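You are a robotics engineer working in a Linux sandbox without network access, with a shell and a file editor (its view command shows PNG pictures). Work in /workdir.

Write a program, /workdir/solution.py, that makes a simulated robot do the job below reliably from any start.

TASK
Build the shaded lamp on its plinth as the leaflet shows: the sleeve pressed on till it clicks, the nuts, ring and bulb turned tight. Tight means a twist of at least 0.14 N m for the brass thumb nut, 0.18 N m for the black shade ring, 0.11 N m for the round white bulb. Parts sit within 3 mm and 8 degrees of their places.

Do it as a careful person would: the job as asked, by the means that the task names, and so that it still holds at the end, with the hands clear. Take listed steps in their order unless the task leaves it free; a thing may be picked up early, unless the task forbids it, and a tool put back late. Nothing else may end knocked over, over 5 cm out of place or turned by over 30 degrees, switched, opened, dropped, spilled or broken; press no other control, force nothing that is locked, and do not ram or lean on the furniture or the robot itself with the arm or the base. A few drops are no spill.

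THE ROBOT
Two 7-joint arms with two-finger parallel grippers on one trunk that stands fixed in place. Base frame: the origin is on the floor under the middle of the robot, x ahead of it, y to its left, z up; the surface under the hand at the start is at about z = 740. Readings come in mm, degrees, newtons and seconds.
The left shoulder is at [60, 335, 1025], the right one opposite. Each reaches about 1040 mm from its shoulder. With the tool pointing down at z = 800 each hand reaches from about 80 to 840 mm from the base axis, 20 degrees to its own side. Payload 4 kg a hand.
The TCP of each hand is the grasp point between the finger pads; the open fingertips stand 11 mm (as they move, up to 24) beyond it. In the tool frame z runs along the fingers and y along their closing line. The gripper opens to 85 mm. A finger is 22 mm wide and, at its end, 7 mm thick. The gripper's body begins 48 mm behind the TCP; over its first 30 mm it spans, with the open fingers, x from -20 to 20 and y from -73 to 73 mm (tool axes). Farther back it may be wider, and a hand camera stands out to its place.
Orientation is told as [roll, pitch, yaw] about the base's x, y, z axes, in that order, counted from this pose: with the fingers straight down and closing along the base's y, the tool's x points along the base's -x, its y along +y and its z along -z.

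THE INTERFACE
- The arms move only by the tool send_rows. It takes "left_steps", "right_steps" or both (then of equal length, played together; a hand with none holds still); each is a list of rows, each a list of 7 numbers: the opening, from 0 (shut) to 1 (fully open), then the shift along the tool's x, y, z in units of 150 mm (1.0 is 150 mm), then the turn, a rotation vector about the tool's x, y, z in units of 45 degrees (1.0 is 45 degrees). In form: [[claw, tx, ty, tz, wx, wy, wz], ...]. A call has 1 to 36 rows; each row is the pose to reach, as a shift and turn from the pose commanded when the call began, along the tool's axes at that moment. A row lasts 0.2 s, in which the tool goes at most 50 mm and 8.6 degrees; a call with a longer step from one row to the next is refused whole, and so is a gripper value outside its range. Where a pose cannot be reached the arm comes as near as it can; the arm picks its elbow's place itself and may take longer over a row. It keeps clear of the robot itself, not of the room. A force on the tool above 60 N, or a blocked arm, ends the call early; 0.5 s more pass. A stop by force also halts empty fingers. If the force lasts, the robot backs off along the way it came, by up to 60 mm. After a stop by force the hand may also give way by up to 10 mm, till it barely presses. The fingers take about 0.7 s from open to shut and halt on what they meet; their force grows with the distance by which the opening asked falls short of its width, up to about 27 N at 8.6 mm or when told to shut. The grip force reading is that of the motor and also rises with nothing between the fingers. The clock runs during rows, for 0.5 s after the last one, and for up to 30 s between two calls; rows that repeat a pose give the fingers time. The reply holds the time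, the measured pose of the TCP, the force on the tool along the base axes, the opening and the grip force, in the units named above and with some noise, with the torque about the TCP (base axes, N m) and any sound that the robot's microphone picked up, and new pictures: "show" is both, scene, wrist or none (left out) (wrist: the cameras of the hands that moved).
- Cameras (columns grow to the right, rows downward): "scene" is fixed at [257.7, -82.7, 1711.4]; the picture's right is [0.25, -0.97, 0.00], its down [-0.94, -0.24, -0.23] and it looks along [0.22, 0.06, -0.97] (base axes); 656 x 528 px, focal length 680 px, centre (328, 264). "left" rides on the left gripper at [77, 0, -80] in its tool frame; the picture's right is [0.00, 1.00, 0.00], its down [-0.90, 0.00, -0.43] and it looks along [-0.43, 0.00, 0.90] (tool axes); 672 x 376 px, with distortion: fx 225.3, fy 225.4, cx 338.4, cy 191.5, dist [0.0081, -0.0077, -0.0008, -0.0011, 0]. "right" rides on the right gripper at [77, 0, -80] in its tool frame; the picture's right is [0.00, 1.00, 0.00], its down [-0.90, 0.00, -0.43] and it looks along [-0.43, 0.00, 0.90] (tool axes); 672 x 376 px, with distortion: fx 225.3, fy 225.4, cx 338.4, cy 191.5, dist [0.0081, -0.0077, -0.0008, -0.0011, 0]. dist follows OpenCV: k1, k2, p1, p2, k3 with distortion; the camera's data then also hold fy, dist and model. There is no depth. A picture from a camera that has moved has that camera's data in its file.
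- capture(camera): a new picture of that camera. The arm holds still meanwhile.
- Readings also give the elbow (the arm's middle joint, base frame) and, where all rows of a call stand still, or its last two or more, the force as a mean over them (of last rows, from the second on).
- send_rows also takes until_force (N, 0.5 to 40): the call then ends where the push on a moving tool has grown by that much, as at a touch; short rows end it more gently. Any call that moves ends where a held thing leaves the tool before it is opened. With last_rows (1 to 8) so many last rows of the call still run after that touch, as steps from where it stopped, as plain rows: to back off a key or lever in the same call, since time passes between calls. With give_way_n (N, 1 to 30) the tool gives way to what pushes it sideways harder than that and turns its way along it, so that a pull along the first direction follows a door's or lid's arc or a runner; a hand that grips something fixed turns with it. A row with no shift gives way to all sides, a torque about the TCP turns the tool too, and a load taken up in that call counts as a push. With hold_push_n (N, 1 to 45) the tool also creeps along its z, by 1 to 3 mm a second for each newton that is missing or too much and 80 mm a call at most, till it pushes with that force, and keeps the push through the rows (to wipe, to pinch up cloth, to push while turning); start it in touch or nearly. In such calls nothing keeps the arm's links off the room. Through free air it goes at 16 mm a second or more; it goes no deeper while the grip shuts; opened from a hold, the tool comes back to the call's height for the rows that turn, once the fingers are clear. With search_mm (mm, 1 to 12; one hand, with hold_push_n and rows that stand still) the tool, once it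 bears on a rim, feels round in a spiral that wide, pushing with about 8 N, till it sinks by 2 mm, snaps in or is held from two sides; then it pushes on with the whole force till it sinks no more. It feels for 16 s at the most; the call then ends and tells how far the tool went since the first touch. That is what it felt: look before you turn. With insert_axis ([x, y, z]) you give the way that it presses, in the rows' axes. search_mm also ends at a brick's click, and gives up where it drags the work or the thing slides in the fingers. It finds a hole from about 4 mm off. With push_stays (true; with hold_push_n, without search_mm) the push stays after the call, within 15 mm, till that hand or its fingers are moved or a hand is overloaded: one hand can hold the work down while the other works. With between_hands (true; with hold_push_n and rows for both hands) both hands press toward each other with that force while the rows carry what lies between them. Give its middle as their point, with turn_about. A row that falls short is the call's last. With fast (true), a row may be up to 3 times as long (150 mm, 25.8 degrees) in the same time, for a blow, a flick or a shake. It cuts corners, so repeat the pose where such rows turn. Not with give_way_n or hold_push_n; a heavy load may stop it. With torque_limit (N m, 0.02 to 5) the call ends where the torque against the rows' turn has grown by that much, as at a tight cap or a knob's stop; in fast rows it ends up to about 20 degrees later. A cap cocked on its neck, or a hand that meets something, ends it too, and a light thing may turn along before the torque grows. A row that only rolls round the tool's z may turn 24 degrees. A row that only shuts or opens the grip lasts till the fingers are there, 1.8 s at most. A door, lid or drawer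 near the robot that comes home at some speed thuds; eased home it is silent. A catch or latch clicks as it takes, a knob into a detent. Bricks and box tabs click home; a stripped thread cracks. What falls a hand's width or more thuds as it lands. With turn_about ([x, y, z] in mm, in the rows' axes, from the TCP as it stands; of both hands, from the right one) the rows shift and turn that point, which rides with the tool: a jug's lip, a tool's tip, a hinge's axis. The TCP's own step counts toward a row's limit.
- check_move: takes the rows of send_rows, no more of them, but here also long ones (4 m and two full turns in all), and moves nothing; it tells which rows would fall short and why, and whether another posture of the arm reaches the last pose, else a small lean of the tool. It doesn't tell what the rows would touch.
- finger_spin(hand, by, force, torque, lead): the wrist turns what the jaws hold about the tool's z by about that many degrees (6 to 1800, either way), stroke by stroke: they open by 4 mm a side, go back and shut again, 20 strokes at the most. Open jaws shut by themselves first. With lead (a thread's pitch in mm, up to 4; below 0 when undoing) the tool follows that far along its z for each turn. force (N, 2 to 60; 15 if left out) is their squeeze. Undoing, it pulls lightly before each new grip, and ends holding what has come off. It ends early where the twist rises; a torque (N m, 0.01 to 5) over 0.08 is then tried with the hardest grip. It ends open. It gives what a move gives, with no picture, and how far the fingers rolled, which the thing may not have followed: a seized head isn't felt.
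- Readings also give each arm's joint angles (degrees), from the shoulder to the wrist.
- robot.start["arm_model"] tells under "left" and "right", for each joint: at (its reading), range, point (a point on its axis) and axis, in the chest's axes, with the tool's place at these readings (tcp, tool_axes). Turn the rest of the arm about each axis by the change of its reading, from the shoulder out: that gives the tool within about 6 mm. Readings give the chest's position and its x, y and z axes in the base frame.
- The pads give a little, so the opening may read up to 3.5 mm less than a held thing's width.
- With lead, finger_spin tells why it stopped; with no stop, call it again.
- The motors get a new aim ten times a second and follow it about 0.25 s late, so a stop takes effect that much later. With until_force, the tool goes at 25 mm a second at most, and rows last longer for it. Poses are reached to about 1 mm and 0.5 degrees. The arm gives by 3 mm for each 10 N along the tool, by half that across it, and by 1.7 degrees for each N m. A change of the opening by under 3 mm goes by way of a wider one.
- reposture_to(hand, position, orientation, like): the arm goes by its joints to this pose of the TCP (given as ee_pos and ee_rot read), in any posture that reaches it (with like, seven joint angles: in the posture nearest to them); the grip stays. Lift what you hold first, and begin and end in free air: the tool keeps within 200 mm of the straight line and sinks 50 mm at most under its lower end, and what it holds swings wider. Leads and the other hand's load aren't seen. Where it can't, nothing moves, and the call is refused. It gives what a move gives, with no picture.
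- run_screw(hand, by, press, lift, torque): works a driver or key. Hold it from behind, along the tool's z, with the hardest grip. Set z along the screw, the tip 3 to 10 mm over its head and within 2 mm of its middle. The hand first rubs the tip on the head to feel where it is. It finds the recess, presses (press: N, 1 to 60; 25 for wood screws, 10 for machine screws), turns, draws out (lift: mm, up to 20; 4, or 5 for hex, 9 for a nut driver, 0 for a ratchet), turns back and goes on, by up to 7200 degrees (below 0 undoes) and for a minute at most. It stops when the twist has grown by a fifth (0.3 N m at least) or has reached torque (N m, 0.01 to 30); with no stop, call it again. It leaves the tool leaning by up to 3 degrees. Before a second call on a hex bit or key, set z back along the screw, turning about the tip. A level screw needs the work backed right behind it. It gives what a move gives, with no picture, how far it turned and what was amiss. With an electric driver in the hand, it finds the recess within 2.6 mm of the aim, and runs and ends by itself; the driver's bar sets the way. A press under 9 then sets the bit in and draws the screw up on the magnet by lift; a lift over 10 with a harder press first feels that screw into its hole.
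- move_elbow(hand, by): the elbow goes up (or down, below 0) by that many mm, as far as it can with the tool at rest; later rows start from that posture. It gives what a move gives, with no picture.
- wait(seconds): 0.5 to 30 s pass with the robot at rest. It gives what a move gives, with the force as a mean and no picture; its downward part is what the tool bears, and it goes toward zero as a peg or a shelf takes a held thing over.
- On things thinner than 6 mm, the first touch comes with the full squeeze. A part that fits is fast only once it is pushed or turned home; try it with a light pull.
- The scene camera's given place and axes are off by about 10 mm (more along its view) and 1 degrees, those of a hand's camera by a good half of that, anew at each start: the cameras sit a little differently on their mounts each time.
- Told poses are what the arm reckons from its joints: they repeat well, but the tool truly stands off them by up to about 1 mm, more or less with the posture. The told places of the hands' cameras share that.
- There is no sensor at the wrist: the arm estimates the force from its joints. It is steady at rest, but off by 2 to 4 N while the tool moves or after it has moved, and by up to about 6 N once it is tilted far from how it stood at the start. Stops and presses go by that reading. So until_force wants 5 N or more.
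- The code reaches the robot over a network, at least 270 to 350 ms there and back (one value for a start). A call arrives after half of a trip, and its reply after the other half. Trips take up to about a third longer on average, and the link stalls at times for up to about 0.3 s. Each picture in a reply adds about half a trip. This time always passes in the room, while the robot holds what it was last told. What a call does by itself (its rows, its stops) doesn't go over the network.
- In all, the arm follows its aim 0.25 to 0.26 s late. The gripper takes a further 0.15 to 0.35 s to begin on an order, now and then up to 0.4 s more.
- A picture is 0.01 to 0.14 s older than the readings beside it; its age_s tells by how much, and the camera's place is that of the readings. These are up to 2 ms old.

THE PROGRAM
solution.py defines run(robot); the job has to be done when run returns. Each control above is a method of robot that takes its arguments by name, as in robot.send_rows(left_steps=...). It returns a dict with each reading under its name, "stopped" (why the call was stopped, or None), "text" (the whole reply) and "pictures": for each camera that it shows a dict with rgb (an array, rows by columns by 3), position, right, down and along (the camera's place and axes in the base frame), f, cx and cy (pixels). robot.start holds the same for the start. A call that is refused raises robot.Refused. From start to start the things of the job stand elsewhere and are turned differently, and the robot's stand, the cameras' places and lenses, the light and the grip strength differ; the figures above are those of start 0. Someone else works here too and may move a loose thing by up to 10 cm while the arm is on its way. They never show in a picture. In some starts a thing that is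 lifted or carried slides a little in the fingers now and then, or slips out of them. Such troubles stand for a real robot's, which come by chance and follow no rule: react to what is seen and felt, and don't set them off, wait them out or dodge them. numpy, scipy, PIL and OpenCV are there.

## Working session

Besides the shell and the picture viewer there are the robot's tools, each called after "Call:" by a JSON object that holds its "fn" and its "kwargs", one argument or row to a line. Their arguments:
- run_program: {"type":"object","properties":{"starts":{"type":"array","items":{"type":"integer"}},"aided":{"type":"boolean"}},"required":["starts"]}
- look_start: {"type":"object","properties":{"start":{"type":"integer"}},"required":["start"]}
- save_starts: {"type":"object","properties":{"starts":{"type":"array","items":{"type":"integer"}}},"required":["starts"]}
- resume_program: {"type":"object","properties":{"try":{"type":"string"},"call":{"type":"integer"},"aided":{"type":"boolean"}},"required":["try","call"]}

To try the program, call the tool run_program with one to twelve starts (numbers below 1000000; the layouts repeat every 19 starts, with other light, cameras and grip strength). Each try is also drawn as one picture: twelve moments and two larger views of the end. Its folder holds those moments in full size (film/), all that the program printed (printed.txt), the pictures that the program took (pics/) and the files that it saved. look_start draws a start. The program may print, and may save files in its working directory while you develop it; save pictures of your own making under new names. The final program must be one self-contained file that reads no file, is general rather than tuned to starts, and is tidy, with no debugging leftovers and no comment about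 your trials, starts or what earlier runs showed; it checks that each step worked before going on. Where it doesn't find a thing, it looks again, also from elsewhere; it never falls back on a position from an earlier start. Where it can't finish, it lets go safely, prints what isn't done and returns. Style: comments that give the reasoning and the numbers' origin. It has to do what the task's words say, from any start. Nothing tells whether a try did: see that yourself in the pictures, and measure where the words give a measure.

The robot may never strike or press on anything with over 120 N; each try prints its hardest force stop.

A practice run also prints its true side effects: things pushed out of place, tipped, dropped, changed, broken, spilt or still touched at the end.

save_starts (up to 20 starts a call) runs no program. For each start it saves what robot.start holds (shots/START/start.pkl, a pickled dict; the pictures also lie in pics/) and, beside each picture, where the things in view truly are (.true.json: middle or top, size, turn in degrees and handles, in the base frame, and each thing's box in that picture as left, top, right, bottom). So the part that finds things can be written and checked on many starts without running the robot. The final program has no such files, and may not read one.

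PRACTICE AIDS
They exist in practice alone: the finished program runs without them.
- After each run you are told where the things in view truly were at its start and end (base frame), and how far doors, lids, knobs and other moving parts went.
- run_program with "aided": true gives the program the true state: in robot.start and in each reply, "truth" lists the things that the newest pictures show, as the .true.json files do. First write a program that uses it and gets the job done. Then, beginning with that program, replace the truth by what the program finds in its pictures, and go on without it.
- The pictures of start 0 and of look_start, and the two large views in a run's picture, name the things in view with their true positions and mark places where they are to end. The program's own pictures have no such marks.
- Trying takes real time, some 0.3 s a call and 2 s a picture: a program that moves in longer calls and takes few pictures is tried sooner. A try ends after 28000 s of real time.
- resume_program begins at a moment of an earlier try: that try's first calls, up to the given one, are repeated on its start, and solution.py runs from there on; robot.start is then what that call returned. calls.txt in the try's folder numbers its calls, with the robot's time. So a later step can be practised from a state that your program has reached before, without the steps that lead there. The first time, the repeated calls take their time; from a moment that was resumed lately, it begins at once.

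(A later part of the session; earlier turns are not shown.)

```bash
cd /workdir; cat dev/src/e_arm.py; sed -n 1,260p dev/src/f_job.py
```

```text
# ---------------------------------------------------------------- the arms

class Trouble(Exception):
    """A step went amiss; another try may mend it."""


class Link:
    """The robot's controls, with its latest readings."""

    def __init__(self, robot):
        self.robot, self.reading = robot, dict(robot.start)
        self.clicked = False    # the sleeve's catch was heard to take, and not to let go since

    def __call__(self, control, **arguments):
        try:
            reply = getattr(self.robot, control)(**arguments)
        except self.robot.Refused as refusal:
            raise Trouble(f'{control} was refused: {refusal}')
        self.reading.update(reply)
        for line in reply['text'].splitlines():
            if line.startswith('heard'):
                for sound in re.findall('snap|pop', line):
                    self.clicked = sound == 'snap'
        return reply


class Arm:
    UPPER, FORE, HAND = 421, 314, 310   # shoulder to elbow to wrist to TCP, from the arm's model

    def __init__(self, link, side):
        self.link, self.side, self.out = link, side, 1 if side == 'left' else -1
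        self.shoulder = np.array([60, 335 * self.out, 1025])
        self.rest = Pose([380, 440 * self.out, 1060], tool_axes(yaw=70 * self.out))    # above the leaflets
        self.aim, self.opening = self.pose, 85      # what it was last told
        self.strength = 27                          # of its full grip, till that has been read
        self.mount, self.mat = np.zeros(6), None    # of its camera
        self.held, self.in_hand = None, None        # a part, and its pose in the tool frame

    @property
    def pose(self):
        return Pose(self.link.reading[self.side + '_ee_pos'], tool_axes(*self.link.reading[self.side + '_ee_rot']))

    @property
    def width(self):
        return self.link.reading[self.side + '_grip_width']

    @property
    def grip_force(self):
        return self.link.reading[self.side + '_finger_force']

    def twist(self):
        """The torque against a forward roll of the upright tool, as a mean at rest."""
        return self.link('wait', seconds=0.5)[self.side + '_torque'][2]

    @property
    def wound(self):
        """The last joint's reading, signed so that it rises as the tool rolls forward."""
        return self.out * self.link.reading[self.side + '_joint angles'][6]

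    @property
    def flipped(self):
        """The wrist has passed through straight, and now bends the other way, near its stops."""
        return self.link.reading[self.side + '_joint angles'][5] < 0

    def posture(self, pose=None):
        """The last joint's angle (+-175 at most; it falls as the tool rolls forward), the wrist's
        bend (117 at most) and the wrist's distance from the shoulder (245 to 735 mm). For a pose
        yet to be reached, the elbow is reckoned up and 25 degrees outward, as the arm carries it."""
        elbow = self.link.reading[self.side + '_elbow'] - self.shoulder if pose is None else None
        pose = pose or self.pose
        wrist = pose(-self.HAND * UP) - self.shoulder
        reach = np.linalg.norm(wrist)
        if elbow is None:
            line = wrist / reach
            up = unit(UP - line * line[2])
            along = (self.UPPER ** 2 - self.FORE ** 2 + reach ** 2) / (2 * reach)
            across = math.sqrt(max(self.UPPER ** 2 - along ** 2, 0))
            elbow = along * line + across * (0.91 * up + 0.42 * self.out * np.cross(up, line))
        forearm = (wrist - elbow) @ pose.R
        return math.degrees(math.atan2(forearm[1], forearm[0])), angle(forearm, UP), reach

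    def strain(self, pose):
        """0 for a pose that is easy to take, more near the joints' ends, infinite beyond them."""
        roll, bend, reach = self.posture(pose)
        over = np.array([abs(roll) - 115, bend - 97, 40 - bend, (reach - 680) / 1.5, (305 - reach) / 1.5])
        return np.maximum(over, 0).sum() if over.max() < 33 else math.inf

    def route(self, start, end, step=40):
        """Poses along the straight line, a row apart. The tool rolls the way round that keeps
        its last joint off the stops."""
        lean = Rotation.from_matrix(swing(start.axis, end.axis)).as_rotvec(degrees=True)
        rest = (turn(lean, 1) @ start.R).T @ end.R
        roll = math.degrees(math.atan2(rest[1, 0], rest[0, 0]))
        here = start.gap(self.pose)
        by_joint = self.posture(None if here[1] < 3 and here[0] < 150 else start)[0] - self.posture(end)[0]
        if abs(by_joint - roll) > 200 and abs(roll) > 20:
            roll = by_joint + wrap(roll - by_joint)
        count = math.ceil(max(np.linalg.norm(end.p - start.p) / step, math.hypot(roll, *lean) / 8, 1))
        return [Pose(start.p + (end.p - start.p) * k, turn(lean, k) @ start.R).spun(roll * k)
                for k in np.arange(1, count + 1) / count]

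    def row(self, step):
        return [self.opening / 85, *map(float, step.p / 150),
                *map(float, Rotation.from_matrix(step.R).as_rotvec(degrees=True) / 45)]

    def reaches(self, poses):
        into = self.aim.inverse()
        rows = [self.row(into @ pose) for pose in poses[::-1][::math.ceil(len(poses) / 36)][::-1]]
        try:
            return 'fall short' not in self.link('check_move', **{self.side + '_steps': rows})['text']
        except Trouble:
            return False

    def send(self, rows, harmless='asked', **options):
        """Plays the rows, and returns whether one of the harmless stops ended them."""
        reply = self.link('send_rows', **{self.side + '_steps': rows}, **options)
        stopped, last = reply['stopped'] or '', Pose(np.multiply(rows[-1][1:4], 150), turn(rows[-1][4:], 45))
        # Rows count from the pose last told. The joints stick and slip by half a mm about that,
        # and give under a load, so it is reckoned on from the rows, as the robot does.
        if "row's line" in stopped and 'until_force' in options:
            self.aim = self.aim @ Pose(unit(last.p) * (unit(last.p) @ self.aim.inverse()(self.pose.p)))
        else:
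            self.aim = self.pose if stopped or 'out of reach' in reply['text'] else self.aim @ last
        if stopped and not re.search(harmless, stopped):
            raise Trouble(stopped)
        return bool(stopped)

    def trim(self):
        """After a move through the air: draws the reckoning a little towards the reading."""
        off = self.aim.inverse() @ self.pose
        self.aim = self.aim @ Pose(0.3 * off.p, turn(Rotation.from_matrix(off.R).as_rotvec(degrees=True), 0.3))

    def follow(self, poses, **options):
        """Goes through the poses, in calls of at most 36 rows and under half a turn."""
        while poses:
            here = self.aim
            count = next((k for k, pose in enumerate(poses[:36]) if here.gap(pose)[1] > 165), min(len(poses), 36))
            if self.send([self.row(here.inverse() @ pose) for pose in poses[:count]], **options):
                return True
            far, turned = self.aim.gap(poses[count - 1])
            if far > 5 or turned > 4:
                raise Trouble(f'the {self.side} arm fell short')
            if not options and here.gap(self.aim)[0] > 20:
                self.trim()
            poses = poses[count:]
        return False

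    def move(self, goal, step=25):
        far, turned = self.aim.gap(goal)
        if far > 0.3 or turned > 0.3:
            self.follow(self.route(self.aim, goal, step))

    def feel(self, goal, force=7, step=2):
        """Goes slowly towards the goal and returns whether it met something. A stop acts 0.25 s
        late, which at 2 mm a row adds about 8 N."""
        return self.follow(self.route(self.aim, goal, step), until_force=force)

    def grip(self, opening):
        opening = float(np.clip(opening, 0, 85))
        if opening != self.opening:
            self.opening = opening
            self.send([self.row(Pose())], 'left the tool')
        if not opening:
            self.strength = max(self.grip_force, 15)

    def squeeze(self, width, force):
        """The fingers' force grows evenly, to their full strength at 8.6 mm; friction takes 1.3 N.
        They would strike a firm grip at speed, so they stop first at the least step short of it."""
        opening = width - 8.6 * (force + 1.3) / self.strength
        for _ in range(3):
            if force > 6:
                self.grip(opening + 3.1)
            self.grip(opening)
            if self.grip_force < force + 10:
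                return
            self.grip(width + 7)    # now and then the gripper shuts with its full force instead
        raise Trouble('the gripper will not close lightly')

    def roll(self, degrees, pitch=0.0, rate=12, **options):
        """Turns the tool about its z, following a thread of that pitch, and returns how far it got.
        Above 14 degrees a row the last joint can't keep up, and the whole arm swings to help it."""
        start, count = self.aim, math.ceil(abs(degrees) / rate)
        self.send([[self.opening / 85, 0, 0, float(pitch * part / 360 / 150), 0, 0, float(part / 45)]
                   for part in degrees * np.arange(1, count + 1) / count], 'asked|left the tool', **options)
        x, y, _ = start.R.T @ self.aim.R[:, 0]
        return degrees / 2 + wrap(math.degrees(math.atan2(y, x)) - degrees / 2)

    def unwind(self, x=400):
        """Takes a plain posture high over the bench, whatever way the joints were wound."""
        self.link('reposture_to', hand=self.side, position=[x, 260 * self.out, 1060],
                  orientation=[0, 8, 25 * self.out], like=[-10, 25, -30, 85, 10, 75, 125])
        self.aim = self.pose

    def view(self, picture=None):
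        """A new picture, or a given one, with what the hand and its load hide marked."""
        view = View(picture or self.link('capture', camera=self.side)['pictures'][self.side], self.mount)
        view.mat = self.mat
        for slab in hand_slabs(self.width)[:5]:
            view.block(self.pose(slab.reshape(-1, 3)))
        return view


# ---------------------------------------------------------------- choosing a grasp

def grasps(part, leaning):
    """Ways to hold a part, as (cost, grasp, hold): the tool's poses in the part's frame as the
    fingers close, and once they have lifted it. They close along the part's y. Leaning about
    that line, or holding the part off its middle, makes room."""
    height, width, beyond = part.grip

    def tool(point, axes, short=0):
        return Pose(point + (beyond - short - fingertip(width)) * axes[:, 2], axes)

    if part.shape is SHADE:
        # Too wide for the jaws, it is pinched by its wall, which leans by 49 degrees. Where there
        # is no room for so flat a hand, a steeper one tips the shade as it lifts it.
        return [(4 * (49 - lean), *[tool([54, 0, height], tool_axes(a, 0, 90)).spun(flip) for a in (lean, 49)])
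                for lean in (49, 41, 33) for flip in (0, 180)]
    ways = []
    for lean, aside, short in itertools.product(range(-150, 151, 10) if leaning else [0],
                                                (0, 15, -15, 30, -30) if part.shape is HOLDER else (0, 4, -4, 8, -8), (0, 2)):
        axes = tool_axes(pitch=lean)
        grasp = tool(height * UP + aside * axes[:, 0], axes, short)
        ways.append((0.3 * abs(lean) + (2 if part.shape.round else 1) * abs(aside) + 5 * short, grasp, grasp))
    return sorted(ways, key=lambda way: way[0])


@dataclass
class Plan:
    arm: Arm
    grasp: Pose
    hold: Pose
    opening: float
    start: Pose     # the part as it lies, and where it goes, each spun to suit the arm
    goal: Pose
    final: bool     # it goes onto the lamp, rather than onto the mat for a better hold


class Job:
    def __init__(self, robot):
        self.link = Link(robot)
        self.arms = [Arm(self.link, side) for side in ('left', 'right')]
        self.arm = self.arms[0]     # the one at work; the other keeps out of the way
        self.parts = kit()
        self.plinth = Part('plinth', PLINTH, 'wood', (0, 0, 0), 0, None, home=True)
        self.bench = None

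    def things(self, but=None):
        """All that is known to lie on the bench."""
        return [t for t in [self.plinth] + self.parts if t.pose is not None and t not in (but, self.arm.held)]

    def lamp(self):
        return [t for t in self.things() if t.home]

    def base_of(self, part):
        """The part that this one is centred by."""
        shape = PLINTH if part.shape in (HOLDER, NUT) else HOLDER if part.shape in (INSERT, SLEEVE) else SLEEVE
        return next(t for t in self.lamp() if t.shape is shape)

    def seat(self, part):
        base = self.base_of(part)
        return base.pose @ Pose(np.subtract(part.seat, base.seat))

    # ------------------------------------------------------------ getting about

    def use(self, arm):
        for other in self.arms:
            if other is not arm and other.pose.gap(other.rest)[0] > 30:
                self.arm = other
                self.park()
        self.arm = arm
        if arm and arm.flipped:
            self.straighten()

    def straighten(self):
        """Lifts the empty hand well clear, and takes a plain posture."""
        arm = self.arm
        arm.send([arm.row(arm.aim.inverse() @ pose)
                  for pose in arm.route(arm.aim, arm.aim.shifted(max(1000 - arm.aim.p[2], 1) * UP), 25)])
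        arm.unwind()

    def park(self):
        try:
            self.travel(self.arm.rest)
        except Trouble:
            self.straighten()
            self.travel(self.arm.rest)

    def headroom(self):
        """A function that tells how far the hand and its load would be above everything."""
        arm, above = self.arm, self.bench.relief(self.things(), 8)
        points = np.vstack([*hand_points(round(arm.width)), *([arm.in_hand(arm.held.shape.rims)] if arm.held else [])])
        return lambda pose: above(pose(points)).min()

    def travel(self, goal):
        """Goes straight to the goal, rising over what is in the way from a row before it to a
        row behind it. A load is carried as low as is clear, so that it can't fall far."""
        arm, room = self.arm, self.headroom()
        step, clear = (20, 12 + arm.held.grip[2]) if arm.held else (35, 15)
        line = [arm.aim] + arm.route(arm.aim, goal, step)
        z, rows = np.array([pose.p[2] for pose in line]), np.arange(len(line))
        apart = abs(rows[:, None] - rows)
        least = (z + clear - [room(pose) for pose in line] - step * np.maximum(apart - 1, 0)).max(1)
        heights = np.maximum(least, np.clip(z[[0, -1]] - step * apart[:, [0, -1]], z.min(), None).max(1) if arm.held else z)
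        path = [pose.shifted(rise * UP) for pose, rise in zip(line, heights - z)]
        up, down = (bool(rise > 0.5) for rise in (heights - z)[[0, -1]])
        # A corner's pose is given twice, or the arm, which lags, would cut it.
        arm.follow((arm.route(line[0], path[0], step) + path[:1]) * up + path[1:]
                   + (path[-1:] + arm.route(path[-1], goal, step)) * down)

    # ------------------------------------------------------------ looking

    def look(self, pose, aim):
        """Three pictures of the aim: from 65 mm to either side of the tool's pose, and from there."""
        arm, room, views = self.arm, self.headroom(), []
        side = 65 * unit(np.cross(UP, aim - pose([77, 0, -80])))
        side *= 1 if side @ (arm.pose.p - pose.p) > 0 else -1
        for shift in (side, -side, 0):
            place = pose.shifted(shift)
            if arm.strain(place) == math.inf:
                place = pose.shifted(0.4 * shift + 25 * UP)
            try:
                self.travel(place.shifted(max(16 - room(place), 0) * UP))
            except Trouble as trouble:
                if 'fell short' not in str(trouble) or not np.any(shift):
                    raise
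            views.append(arm.view())
            if arm.held and np.any(shift):
                views[-1].block((arm.pose @ arm.in_hand)(arm.held.shape.rims))
        return views

    def look_round(self, arm, askew=0):
        """Pictures of the arm's half of the bench from all sides. The fingers pass over the
        tallest part, the standing bulb."""
        self.use(arm)
        arm.grip(85)
        board, views = self.bench.board, []
        for u, v, yaw, pitch, roll, distance in ((0, 60, 20, 5, 0, 330), (50, 0, 20, 0, 18, 240), (70, 180, 20, -8, 0, 250),
                                                 (-90, 190, 40, 8, 0, 230), (0, 220, 95, 0, 0, 250),
                                                 (-90, 170, 160, -5, 0, 260), (-80, 20, 190, -5, 10, 260)):
            aim, places = board([u, v * arm.out, BOARD.height]), []
            for more_yaw, more_pitch, farther in itertools.product((0, 25, -25, 50), (0, 12, -12), (0, 50, 100)):
                R = board.R @ tool_axes(roll * arm.out, pitch + more_pitch, (yaw + askew + more_yaw) * arm.out)
                place = Pose(aim - R @ ([77, 0, -80] + (distance + farther) * np.array([-0.27, 0, 0.96])), R)
                cost = arm.strain(place) + 0.4 * abs(more_yaw) + abs(more_pitch) + 0.3 * farther
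                if cost < math.inf and place.p[2] > board.p[2] + 130:
                    places.append((cost, place))
            if places:
                try:
                    self.travel(min(places, key=lambda p: p[0])[1])
                except Trouble as trouble:
                    if 'fell short' not in str(trouble):
                        raise
                views.append(arm.view())
        return views

    def survey(self):
        """Finds the board, calibrates both hand cameras on it, and finds the plinth and the parts."""
        views = {arm: [arm.view(self.link.reading['pictures'][arm.side])] for arm in self.arms}
        for x in (400, 520, 300):
            for arm in self.arms:
                arm.unwind(x)
                views[arm].append(arm.view())
                arm.mat = mat_colour(views[arm])
                for view in views[arm]:
                    view.mat, view.maps = arm.mat, {}
            board = find_board(sum(views.values(), []), TABLE)
            if board:
                break
        else:
            raise Trouble('the work board is not to be seen')
        self.bench, spots = Bench(board, np.zeros((0, 3))), []
        for arm in self.arms:
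            views[arm] = views[arm][-1:]
            for askew in (0, 30):
                views[arm] += self.look_round(arm, askew)
                calibration = calibrate(views[arm])
                if calibration:
                    arm.mount = calibration[0]
                    spots.append(calibration[1])
                    break
            else:
                raise Trouble(f'the {arm.side} camera shows too little to calibrate it')
        every = sum(views.values(), [])
        board = find_board(every, TABLE) or board
        for way in board.R.T[:2]:
            board = best_fit(BOARD, board, np.outer((0, 4.5, -4.5), way), every, (5, 5, 3), (0.01, 0.01, 2))[0]

        # Calibration leaves a camera's place along the tool unsure by 2 mm, so both cameras are
        # made to agree on the board's height: the table's stated one, if they bear that out.
        heights = [fit(BOARD, board, views[arm], (2, 2, 3), (0.01, 0.01, 0.3), 2.5)[0].p[2] for arm in self.arms]
        board.p[2] = TABLE if abs(np.mean(heights) - TABLE) < 3.5 else np.mean(heights)
        mat = board(sheet_of_points(np.arange(-110, 110, 6), np.arange(-255, 255, 6), BOARD.height))
        for arm, height in zip(self.arms, heights):
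            arm.mount[:3] += (height - board.p[2]) * np.array([0, -0.43, 0.9])
            shown = [(view, *view.project(mat)) for view in views[arm]]
            arm.mat = np.median(np.vstack([lookup(v.rgb, uv)[v.sees(uv, d) & (d < 380)] for v, uv, d in shown]), 0)
            for view in views[arm]:
                view.remount(arm.mount)
                view.mat, view.maps = arm.mat, {}
        board = fit(BOARD, board, every, (2, 2, 0.01), (0.01, 0.01, 0.5), 2)[0]
        self.bench = Bench(board, np.vstack(spots))
        self.plinth.pose, share, _ = fit(PLINTH, board @ Pose([PLINTH_BACK, 0, BOARD.height], turn(UP, 90)),
                                         every, (1.5, 1.5, 0.3), (0.01, 0.01, 1), 2)
        if share < 0.25:
            raise Trouble('the plinth is not in its blocks')
        self.find_missing(every)
        if any(part.pose is None for part in self.parts):
            self.find_missing(every + sum((self.look_round(arm, 45) for arm in self.arms[::-1]), []))

    def places(self, round_about=None, radius=0):
        """Points within some radius, or over the lamp's end of the table, up to the next board."""
        board = self.bench.board
        u, v, _ = (10, 0, 0) if round_about is None else board.inverse()(round_about)
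        far_u, far_v = (180, 288) if round_about is None else (radius, radius)
        return board(sheet_of_points(np.arange(u - far_u, u + far_u, 3), np.arange(v - far_v, v + far_v, 3), 0))

    def find_missing(self, views):
        """The big parts go first, so that a small one is not taken for a feature of theirs."""
        for part in sorted(self.parts, key=lambda p: -p.shape.size):
            if part.pose is None:
                part.pose = locate(part, views, self.bench, self.things(), self.places())

    def find(self, part, views):
        """Looks for a loose part where it was, then round there, then all over the bench."""
        was, part.pose = part.pose, None
        for radius in (15, 130) if was else ():
            part.pose = locate(part, views, self.bench, self.things(), self.places(was(part.shape.middle), radius))
            if part.pose:
                return
        views = list(views)
        for askew, arm in itertools.product((0, 45), sorted(self.arms, key=lambda a: a is not self.arm)):
            views += self.look_round(arm, askew)
            self.find_missing(views)
            if part.pose:
                return
        raise Trouble(f'the {part.name} is not to be seen')

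    def keep_track(self, views, but):
        """Follows any other loose part that should show in these pictures and has been moved."""
        for part in self.things(but):
            middle = part.pose(part.shape.middle)
            shown = [v for v in views if v.sees(*v.project(middle)) and np.linalg.norm(v.pose.p - middle) < 300]
            if not part.home and len(shown) > 1 and likeness(part, middle[None], part.pose.R[None], shown)[0][0] < 0.3:
                part.pose = locate(part, views, self.bench, self.things(part), self.places(middle, 130)) or part.pose

    def find_lamp(self, part, views, covers=()):
        """Measures anew, with the hand as it is now held, the part that this one is centred by."""
        base, lamp = self.base_of(part), self.lamp()
        covers = [t for t in lamp if t not in (base, part)] + list(covers)
        pose, share, amount = fit(base.shape, base.pose, views, (1.5, 1.5, 1), (0.01, 0.01, 0.01 if base.shape.round else 0.7), 3, covers)
        if share > 0.2:
            moved = pose.shifted((base.pose.p[2] - pose.p[2]) * UP) @ base.pose.inverse()     # its height is known
            for thing in lamp:
                thing.pose = moved @ thing.pose

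    def see_held(self, view):
        """Measures how the part sits in the fingers. One picture can't tell near from far, but the
        pads fix it sideways and it can only have slid downward."""
        arm, part = self.arm, self.arm.held
```

```bash
cd /workdir; sed -n 261,660p dev/src/f_job.py
```

```text
        expected, tries = arm.pose @ arm.in_hand, []
        shift, twist = ((3, 3, 3), (6, 6, 6)) if part.shape is SHADE else ((0.15, 0.7, 4), (0.5, 4, 0.3))
        for slid in (0, 4, 8):
            pose, share, _ = fit(part.shape, expected.shifted(-slid * UP), [view], shift, twist, 4, axes=arm.pose.R)
            tries.append((share - 0.01 * slid, pose))
        share, pose = max(tries, key=lambda t: t[0])
        if share > 0.25:
            if part.shape is not SHADE and angle(pose.axis, expected.axis) < 4:
                pose = fit(part.shape, Pose(pose(part.shape.middle) - expected.R @ part.shape.middle, expected.R),
                           [view], shift, (0.01,) * 3, 2, axes=arm.pose.R)[0]
            arm.in_hand = arm.pose.inverse() @ pose

    # ------------------------------------------------------------ planning

    def free_spots(self, part):
        """A few places on the mat with room round them, near the plinth, which both arms reach."""
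        points = self.bench.board(sheet_of_points(np.arange(-135, 136, 5), np.arange(-280, 281, 5), BOARD.height))
        flat = abs(self.bench.relief(self.things(part), 0)(points)) < 0.5
        room = 5 * cv2.distanceTransform(np.uint8(flat), cv2.DIST_L2, 5) - part.shape.radius * (1 if part.shape.round else 0.6)
        merit = np.minimum(room, 35) - 0.08 * np.linalg.norm(points - self.plinth.pose.p, axis=2)
        spots = []
        for _ in range(3):
            spots.append(points[np.unravel_index(merit.argmax(), merit.shape)])
            merit[np.linalg.norm(points - spots[-1], axis=2) < 50] = -1e3
        return spots

    def goals(self, part, final):
        """Where a part may be put next, as (cost, pose)."""
        spins = range(0, 360, 15 if final else 30) if part.shape.round else (0, 180)
        if final:
            return [(0, self.seat(part).spun(spin)) for spin in spins]
        # Let go within 15 degrees of upright, it settles so. One that is upside down can't be
        # turned over in one go: it is laid on its side first, or at least moved to where it can be.
        tilts = [(0, 0)]
        if part.shape.round:
            tilts += [(15, 15)] + [(60, 90), (70, 100)] * (part.pose.tilt > 115) + [(200, 90), (250, 180)] * (part.pose.tilt > 45)
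        goals = []
        for (rank, spot), (cost, tilt), spin in itertools.product(enumerate(self.free_spots(part)), tilts, spins):
            for sign in (1, -1) if tilt else (1,):
                R = self.plinth.pose.spun(spin).R @ turn([0, 1, 0], sign * tilt)
                middle = spot - ((part.shape.rims - part.shape.middle) @ R[2]).min() * UP
                goals.append((cost + 4 * rank, Pose(middle - R @ part.shape.middle, R)))
        return goals

    def options(self, part, final, margin):
        """Plans to take the part to a goal, cheapest first. The pads keep that margin from other things."""
        tight, wide = (self.bench.relief(self.things(part), margin + more) for more in (0, 5.5))
        width = part.grip[1]

        def weigh(arm, tool, opening):
            """The cost of having the open hand there, and how much higher it would have to be."""
            lean = angle(tool.axis, -UP)
            cost = arm.strain(tool) + 0.3 * lean if lean < 62 else math.inf
            if cost == math.inf:
                return cost, 0
            pads, body = hand_points(round(opening))
            pads = tool(np.vstack([pads, hand_points(round(width))[0], pads - 30 * UP]))
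            body = tool(np.vstack([body, body - 30 * UP]) if lean > 10 else body)
            gap = min(tight(pads).min() - 1, wide(body).min() - 3)
            return cost + 15 * (wide(pads).min() < min(gap, 0)), max(-gap, 0)

        goals, options = self.goals(part, final), []
        starts = [part.pose.spun(spin) for spin in (range(0, 360, 15) if part.shape.round else (0, 180))]
        for (own, grasp, hold), arm in itertools.product(grasps(part, not final or part.shape is BULB), self.arms):
            if len(options) > 12 and own > options[12][0] - 10:
                break
            openings = [(0, 10 + grasp.gap(hold)[1] / 4)] if part.shape is SHADE else [(0, width + 18), (12, width + 8)]
            picks = []
            for start, (extra, opening) in itertools.product(starts, openings):
                cost, low = weigh(arm, start @ grasp, opening)
                if cost < math.inf and low < 2.5:
                    picks.append((cost + extra + 25 * low + 0.06 * arm.pose.gap(start @ grasp)[1], start, opening))
            picks = sorted(picks, key=lambda p: p[0])[:3]
            puts = []
            for extra, goal in goals if picks else ():
                cost, low = weigh(arm, goal @ hold, width + 8)
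                if cost < math.inf and low < (2.5 if final else 7) + (part.thread.length if final and part.thread else 0):
                    turned = abs(arm.posture(goal @ hold)[0] - arm.posture(picks[0][1] @ grasp)[0])
                    puts.append((cost + extra + 8 * low + 0.03 * turned, goal if final else goal.shifted(low * UP)))
            for (a, start, opening), (b, goal) in itertools.product(picks, sorted(puts, key=lambda p: p[0])[:2]):
                options.append((own + a + b + 10 * (arm is not self.arm), Plan(arm, grasp, hold, opening, start, goal, final)))
            options.sort(key=lambda o: o[0])
        return [plan for _, plan in options]

    def plan(self, part):
        """Straight onto the lamp if it can be; else onto the mat first; at a pinch brushing past
        its neighbours. A tilted nut always goes by the mat, as it must sit true in the fingers."""
        for margin, final in itertools.product((1.5, -2), (False,) if part.shape is NUT and part.pose.tilt > 12 else (True, False)):
            for plan in self.options(part, final, margin)[:12]:
                arm, there = plan.arm, plan.start @ plan.grasp
                self.use(arm)
                stops = [arm.pose, there @ Pose(-55 * UP), there, there.shifted(40 * UP),
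                         (plan.goal @ plan.hold).shifted((part.entry + 20) * UP), plan.goal @ plan.hold]
                if arm.reaches(sum((arm.route(a, b) for a, b in zip(stops, stops[1:])), [])):
                    return plan
        return None

    # ------------------------------------------------------------ handling

    def pick_up(self, part):
        """Looks at the part from where the hand starts its approach, as it may have been moved."""
        if part.pose is None:
            self.find(part, [])
        for looks in range(5):
            plan, middle = self.plan(part), part.pose(part.shape.middle)
            ready = plan.start @ plan.grasp @ Pose(-55 * UP) if plan else self.over(middle + 90 * UP)
            arm = self.arm
            arm.grip(plan.opening if plan else 85)
            far, turned = arm.pose.gap(ready)
            if looks and far < 35 and turned < 25:
                break
            views = self.look(ready, middle)
            self.find(part, views)
            self.keep_track(views, part)
        else:
            raise Trouble(f'the {part.name} looks different from each side')
        if not plan:
            raise Trouble(f'neither hand can get at the {part.name}')
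        there = plan.start @ plan.grasp
        arm.move(ready)
        met = arm.feel(there, 9, 4)
        if met and arm.pose.gap(there)[0] > 3.5:
            arm.move(ready)
            raise Trouble(f'the fingers met something on the way to the {part.name}')
        if met:
            arm.move(arm.pose.shifted(UP))
        off = (arm.pose.inverse() @ there).p * [1, 0, 1]   # closing centres it along y
        arm.grip(0)
        if not max(part.grip[1] - 3.5, 1.2) < arm.width < part.grip[1] + 3 + plan.grasp.gap(plan.hold)[1] / 4:
            trouble = Trouble(f'the fingers closed to {arm.width} mm on the {part.name}')
            arm.grip(plan.opening)
            arm.move(ready)
            raise trouble
        arm.held, arm.in_hand, part.pose = part, Pose(off) @ plan.hold.inverse(), plan.start
        return plan

    def let_go(self):
        """Opens a little and draws back along the fingers, which clears the shade's rim too."""
        arm, part = self.arm, self.arm.held
        part.pose, arm.held = arm.pose @ arm.in_hand, None
        arm.grip(part.grip[1] + 8)
        arm.move(arm.pose @ Pose(-35 * UP), 12)

    def set_down(self, goal):
        arm = self.arm
        self.travel((goal @ arm.in_hand.inverse()).shifted(20 * UP))
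        before = arm.in_hand
        self.see_held(arm.view())
        slid = (arm.pose @ before).p[2] - (arm.pose @ arm.in_hand).p[2]
        arm.feel((goal @ before.inverse()).shifted((max(slid, 0) - 1) * UP))
        self.let_go()

    def put_on(self, part, spun):
        """Lowers the held part onto the lamp. If it stops on a rim, it is lifted, and tried again
        after a new look, a little to one side."""
        arm = self.arm
        # A nut is set on its stud. The ring and the bulb are let go 3 mm short of their thread:
        # as that takes hold it jerks them, which in a hard grip can pop the sleeve's catch.
        short = 3 if part.shape in (RING, BULB) else 0
        level = (part.thread.length if part.thread else 0) + short
        aside = [(0, 0)] + [(r * math.cos(a), r * math.sin(a)) for r, first in ((1.0, 0), (1.9, 0.8))
                            for a in first + np.arange(4) * math.pi / 2]

        def tool(height, x=0, y=0):
            return Pose(self.seat(part).p + [x, y, height], spun.R) @ arm.in_hand.inverse()

        for x, y in aside:
            views = self.look(tool(part.entry + 18), self.seat(part).p)
            self.see_held(views[-1])
            views[-1].block((arm.pose @ arm.in_hand)(part.shape.rims))
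            self.find_lamp(part, views)
            if not part.shape.round:
                spun = min((self.seat(part).spun(s) for s in (0, 180)), key=lambda seat: seat.gap(spun)[1])
            arm.move(tool(part.entry + 4, x, y))
            arm.feel(tool(level - (0 if short else 2.5), x, y), 6)
            left = (arm.pose @ arm.in_hand).p[2] - self.seat(part).p[2] - level
            if part.shape is SLEEVE and left < 5 and not self.link.clicked:
                arm.feel(tool(-7, x, y), 18, 1)
            if part.shape is NUT and left < 3.5:
                # It may stand on the stud's tip, only 2 mm higher: a small stir lets it drop on.
                arm.follow([arm.aim.shifted(turn(UP, a) @ [1.2 * (a < 400), 0, -1.5]) for a in range(0, 406, 45)])
            if self.link.clicked if part.shape is SLEEVE else left < 3.5:
                part.placed, part.tight, part.left = True, False, level - short
                return self.let_go()
            arm.move(arm.pose.shifted((part.entry + 6 - level - left) * UP), 8)
        raise Trouble(f'the {part.name} does not go on')

    def over(self, point):
        """Chooses the arm, and the upright pose of its tool with the TCP at that point."""
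        poses = [(arm.strain(pose) + 0.05 * arm.pose.gap(pose)[1] + 15 * (arm is not self.arm), arm, pose)
                 for arm in self.arms for pose in (Pose(point, tool_axes(yaw=yaw)) for yaw in range(0, 360, 15))]
        _, arm, pose = min(poses, key=lambda p: p[0])
        self.use(arm)
        return pose

    def inspect(self, part):
        """How far above its seat the part stands on the lamp; None if it is not there."""
        pose = self.over(self.seat(part).p + (part.shape.height + 55) * UP)
        self.arm.grip(max(self.arm.opening, 60))
        views = self.look(pose, self.seat(part).p)
        part.home = False
        self.find_lamp(part, views, [part])
        seat, lamp = self.seat(part), self.lamp()
        travel = part.thread.length if part.thread else 3
        pose, share, _ = max((fit(part.shape, seat.shifted(height * UP), views, (1.5, 1.5, 3), (3, 3, 0.5), 3, lamp)
                              for height in (0, travel / 2, travel)), key=lambda f: f[1])
        off = seat.inverse() @ pose
        if share < 0.25 or math.hypot(*off.p[:2]) > 3.5 or off.tilt > 10:
            part.placed = False
            self.find(part, views)
            return None
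        part.pose = seat.shifted(off.p[2] * UP)
        return off.p[2]

    def reach_round(self, part, left):
        """Brings the open fingers down round a part that stands on the lamp, that far above its
        seat. Returns where the TCP is to be when the part is home."""
        height, width, beyond = part.grip
        pose = self.over(self.seat(part).p + (height - beyond + fingertip(width) + left) * UP)
        arm = self.arm
        arm.grip(width + 8)
        self.travel(pose.shifted((part.shape.height - height + beyond + 16) * UP))
        if arm.feel(pose, 9, 3):
            raise Trouble(f'the fingers met something on the way to the {part.name}')
        return pose.p - left * UP

    def draw_off(self, part):
        self.arm.grip(part.grip[1] + 8)
        self.arm.move(self.arm.aim.shifted(40 * UP))

    def find_axis(self, part):
        """Where the part's axis is, for the open hand round it, to 0.2 mm: the camera's error
        cancels between two pictures taken half a turn apart."""
        arm = self.arm
        if arm.wound < 20:
            arm.roll(25 - arm.wound)
            arm.trim()
        views = [arm.view()]
        arm.roll(-180)
        arm.trim()
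        pose, share, _ = fit(part.shape, part.pose, views + [arm.view()], (2, 2, 2), (0.01,) * 3, 3, self.lamp())
        return (pose if share > 0.2 else part.pose).p[:2]

    def screw(self, part, seen):
        """Runs the part down its thread, of which so much was seen to be left, and tightens it.

        The arm's joints stick and slip by half a mm, and the sleeve's catch lets go when 3 N push
        the bulb aside, or 5 N the ring. Hence a well centred hand, and a grip light enough to
        slide while the part runs free; only the last few degrees are turned in a firm one. The
        grip caps the twist, so nothing can be stripped."""
        thread, width, smooth = part.thread, part.grip[1], part.shape is BULB
        # Light strokes go on past the seat, but not on the ring: slipping over its flats jolts it.
        margin, light, firm = 45 if part.shape is RING else -60, thread.light, thread.firm
        part.left = max(part.left, seen - 1.5)
        home, arm = self.reach_round(part, max(part.left, 0)), self.arm
        home[:2] = self.find_axis(part)
        least = min(part.left, 0) - 1.5 * thread.pitch
        for _ in range(30):
            free = part.left / thread.pitch * 360 - margin
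            need = min(free, 300) if free > 20 else 30 if smooth else 90
            if arm.wound + 0.9 * need > 150 and arm.wound > -110:
                arm.roll((-135 - arm.wound) / 0.9)      # the last joint, of +-175, takes 0.9 of a roll
                arm.trim()
            arm.move(Pose(home + max(part.left, 0) * UP, swing(arm.aim.axis, -UP) @ arm.aim.R))
            if free > 20:
                # The bulb is left to slide down between the pads, which lightens the plinth.
                arm.squeeze(width, light)
                rolled = arm.roll(need, 0 if smooth else thread.pitch)
                light += np.clip(thread.light - arm.grip_force, -0.5, 1.5) * smooth
                arm.grip(width + 7)
            elif part.shape is NUT:
                # The proof: its eight flats, 1.6 mm narrower than its corners, force the pads apart
                # as they slip round it. That takes 8.4 mm times their squeeze, even with no friction.
                arm.squeeze(width - 1.4, firm)
                widths, rolled = [arm.width], 0
                while rolled < need - 5 and not part.tight:
                    rolled += arm.roll(15, 0, 5)
                    widths.append(arm.width)
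                    part.tight = arm.width > min(widths) + 0.8 and rolled > 50
                arm.grip(width + 7)
            else:
                arm.squeeze(width, firm)
                rolled = arm.roll(14, 0, 4) if smooth else arm.roll(need, thread.pitch * (part.left > 0), 4, torque_limit=0.18)
                # The proof: 2.5 mm more at the pads wind the arm up till they slip. The reading is
                # off by 0.1 N m, but nearly alike with the fingers shut and open.
                arm.roll(math.degrees(5 / width), 0, 5)
                twist = arm.twist()
                arm.grip(width + 7)
                twist -= arm.twist()
                part.tight = twist > thread.tight + 0.04
                if twist > thread.tight / 2:
                    firm = min(1.15 * firm, 1.5 * thread.firm)
                elif smooth:
                    margin -= 120
            part.left -= rolled / 360 * thread.pitch
            if part.tight or part.left < least or self.sleeve_is_loose():
                break
        self.draw_off(part)

    def sleeve_is_loose(self):
        return any(part.placed for part in self.parts if part.shape is SLEEVE) and not self.link.clicked

    def click_home(self):
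        """Presses the sleeve on again. Its catch takes only after it has been lifted clear, which
        is done by the topmost part that is fixed to it."""
        part = [part for part in self.parts if part.placed and part.shape in (SLEEVE, RING, BULB)][-1]
        left = self.inspect(part)
        if left is None:
            raise Trouble(f'the {part.name} is no longer on the lamp')
        self.reach_round(part, left)
        arm = self.arm
        pose = Pose([*self.find_axis(part), arm.aim.p[2]], arm.aim.R)
        arm.move(pose)
        arm.grip(0)
        arm.move(pose.shifted(12 * UP), 3)
        arm.feel(pose.shifted(-UP), 12)
        if part.shape is BULB:
            # A push through the bulb tips the sleeve, so the fingertips go past it onto the ring.
            arm.grip(48)
            ring = self.parts[-2]
            pose = pose.shifted((self.seat(ring).p[2] + RING.height + fingertip(48) - pose.p[2]) * UP)
            arm.feel(pose, 10, 3)
        if not self.link.clicked:
            arm.feel(pose.shifted(-10 * UP), 18, 1)
        arm.send([arm.row(arm.aim.inverse() @ pose.shifted(2 * UP))], 'left the tool')
        self.draw_off(part)

    def mount(self, part):
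        """One of the leaflet's steps, taken on from wherever the part has got to."""
        if self.sleeve_is_loose():
            self.click_home()
        left = self.inspect(part) if part.placed else None
        if left is None:
            for _ in range(4):
                plan = self.pick_up(part)
                if plan.final:
                    break
                self.set_down(plan.goal)
            else:
                raise Trouble(f'the {part.name} will not stand upright')
            self.put_on(part, plan.goal)
            left = self.inspect(part)
        if left is not None and part.thread and not part.tight and not self.sleeve_is_loose():
            self.screw(part, left)
            left = self.inspect(part)
        if self.sleeve_is_loose():
            raise Trouble("the sleeve's catch let go")
        if left is None or left > 2.5:
            part.placed = left is not None and part.thread is not None
            part.tight = False
            raise Trouble(f'the {part.name} is not on its seat')
        if part.thread and not part.tight:
            raise Trouble(f'the {part.name} is not yet tight')
        part.home = True

    def recover(self):
        """Leaves the hand empty, clear and in a plain posture. What it held goes back where it lay."""
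        arm, part = self.arm, self.arm.held
        if part and arm.width < max(part.grip[1] - 6, 1):
            part.pose, arm.held = arm.pose @ arm.in_hand, None      # it slipped out near here
        if arm.held:
            self.set_down(part.pose)
        elif arm.width > 1:
            arm.grip(max(arm.opening, arm.width + 7 * (arm.width > arm.opening + 1)))
        self.straighten()

    def build(self):
        self.survey()
        for part in self.parts:
            for attempt in range(TRIES):
                try:
                    if attempt:
                        self.recover()
                    self.mount(part)
                    break
                except Trouble as trouble:
                    print(f'The {part.name} is not on yet: {trouble}.')
            else:
                raise Trouble(f'{TRIES} tries at the {part.name} failed')
            print(f'The {part.name} is on.')


def run(robot):
    job = Job(robot)
    try:
        job.build()
        print('The lamp is built.')
    except Trouble as trouble:
        print(f'Stopped: {trouble}. Not done:', ', '.join(part.name for part in job.parts if not part.home))
    try:
        if job.bench:
            if not job.parts[-1].home:
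                job.recover()
            job.use(None)
    except Trouble as trouble:
        print(f'The hands are not parked: {trouble}.')
```

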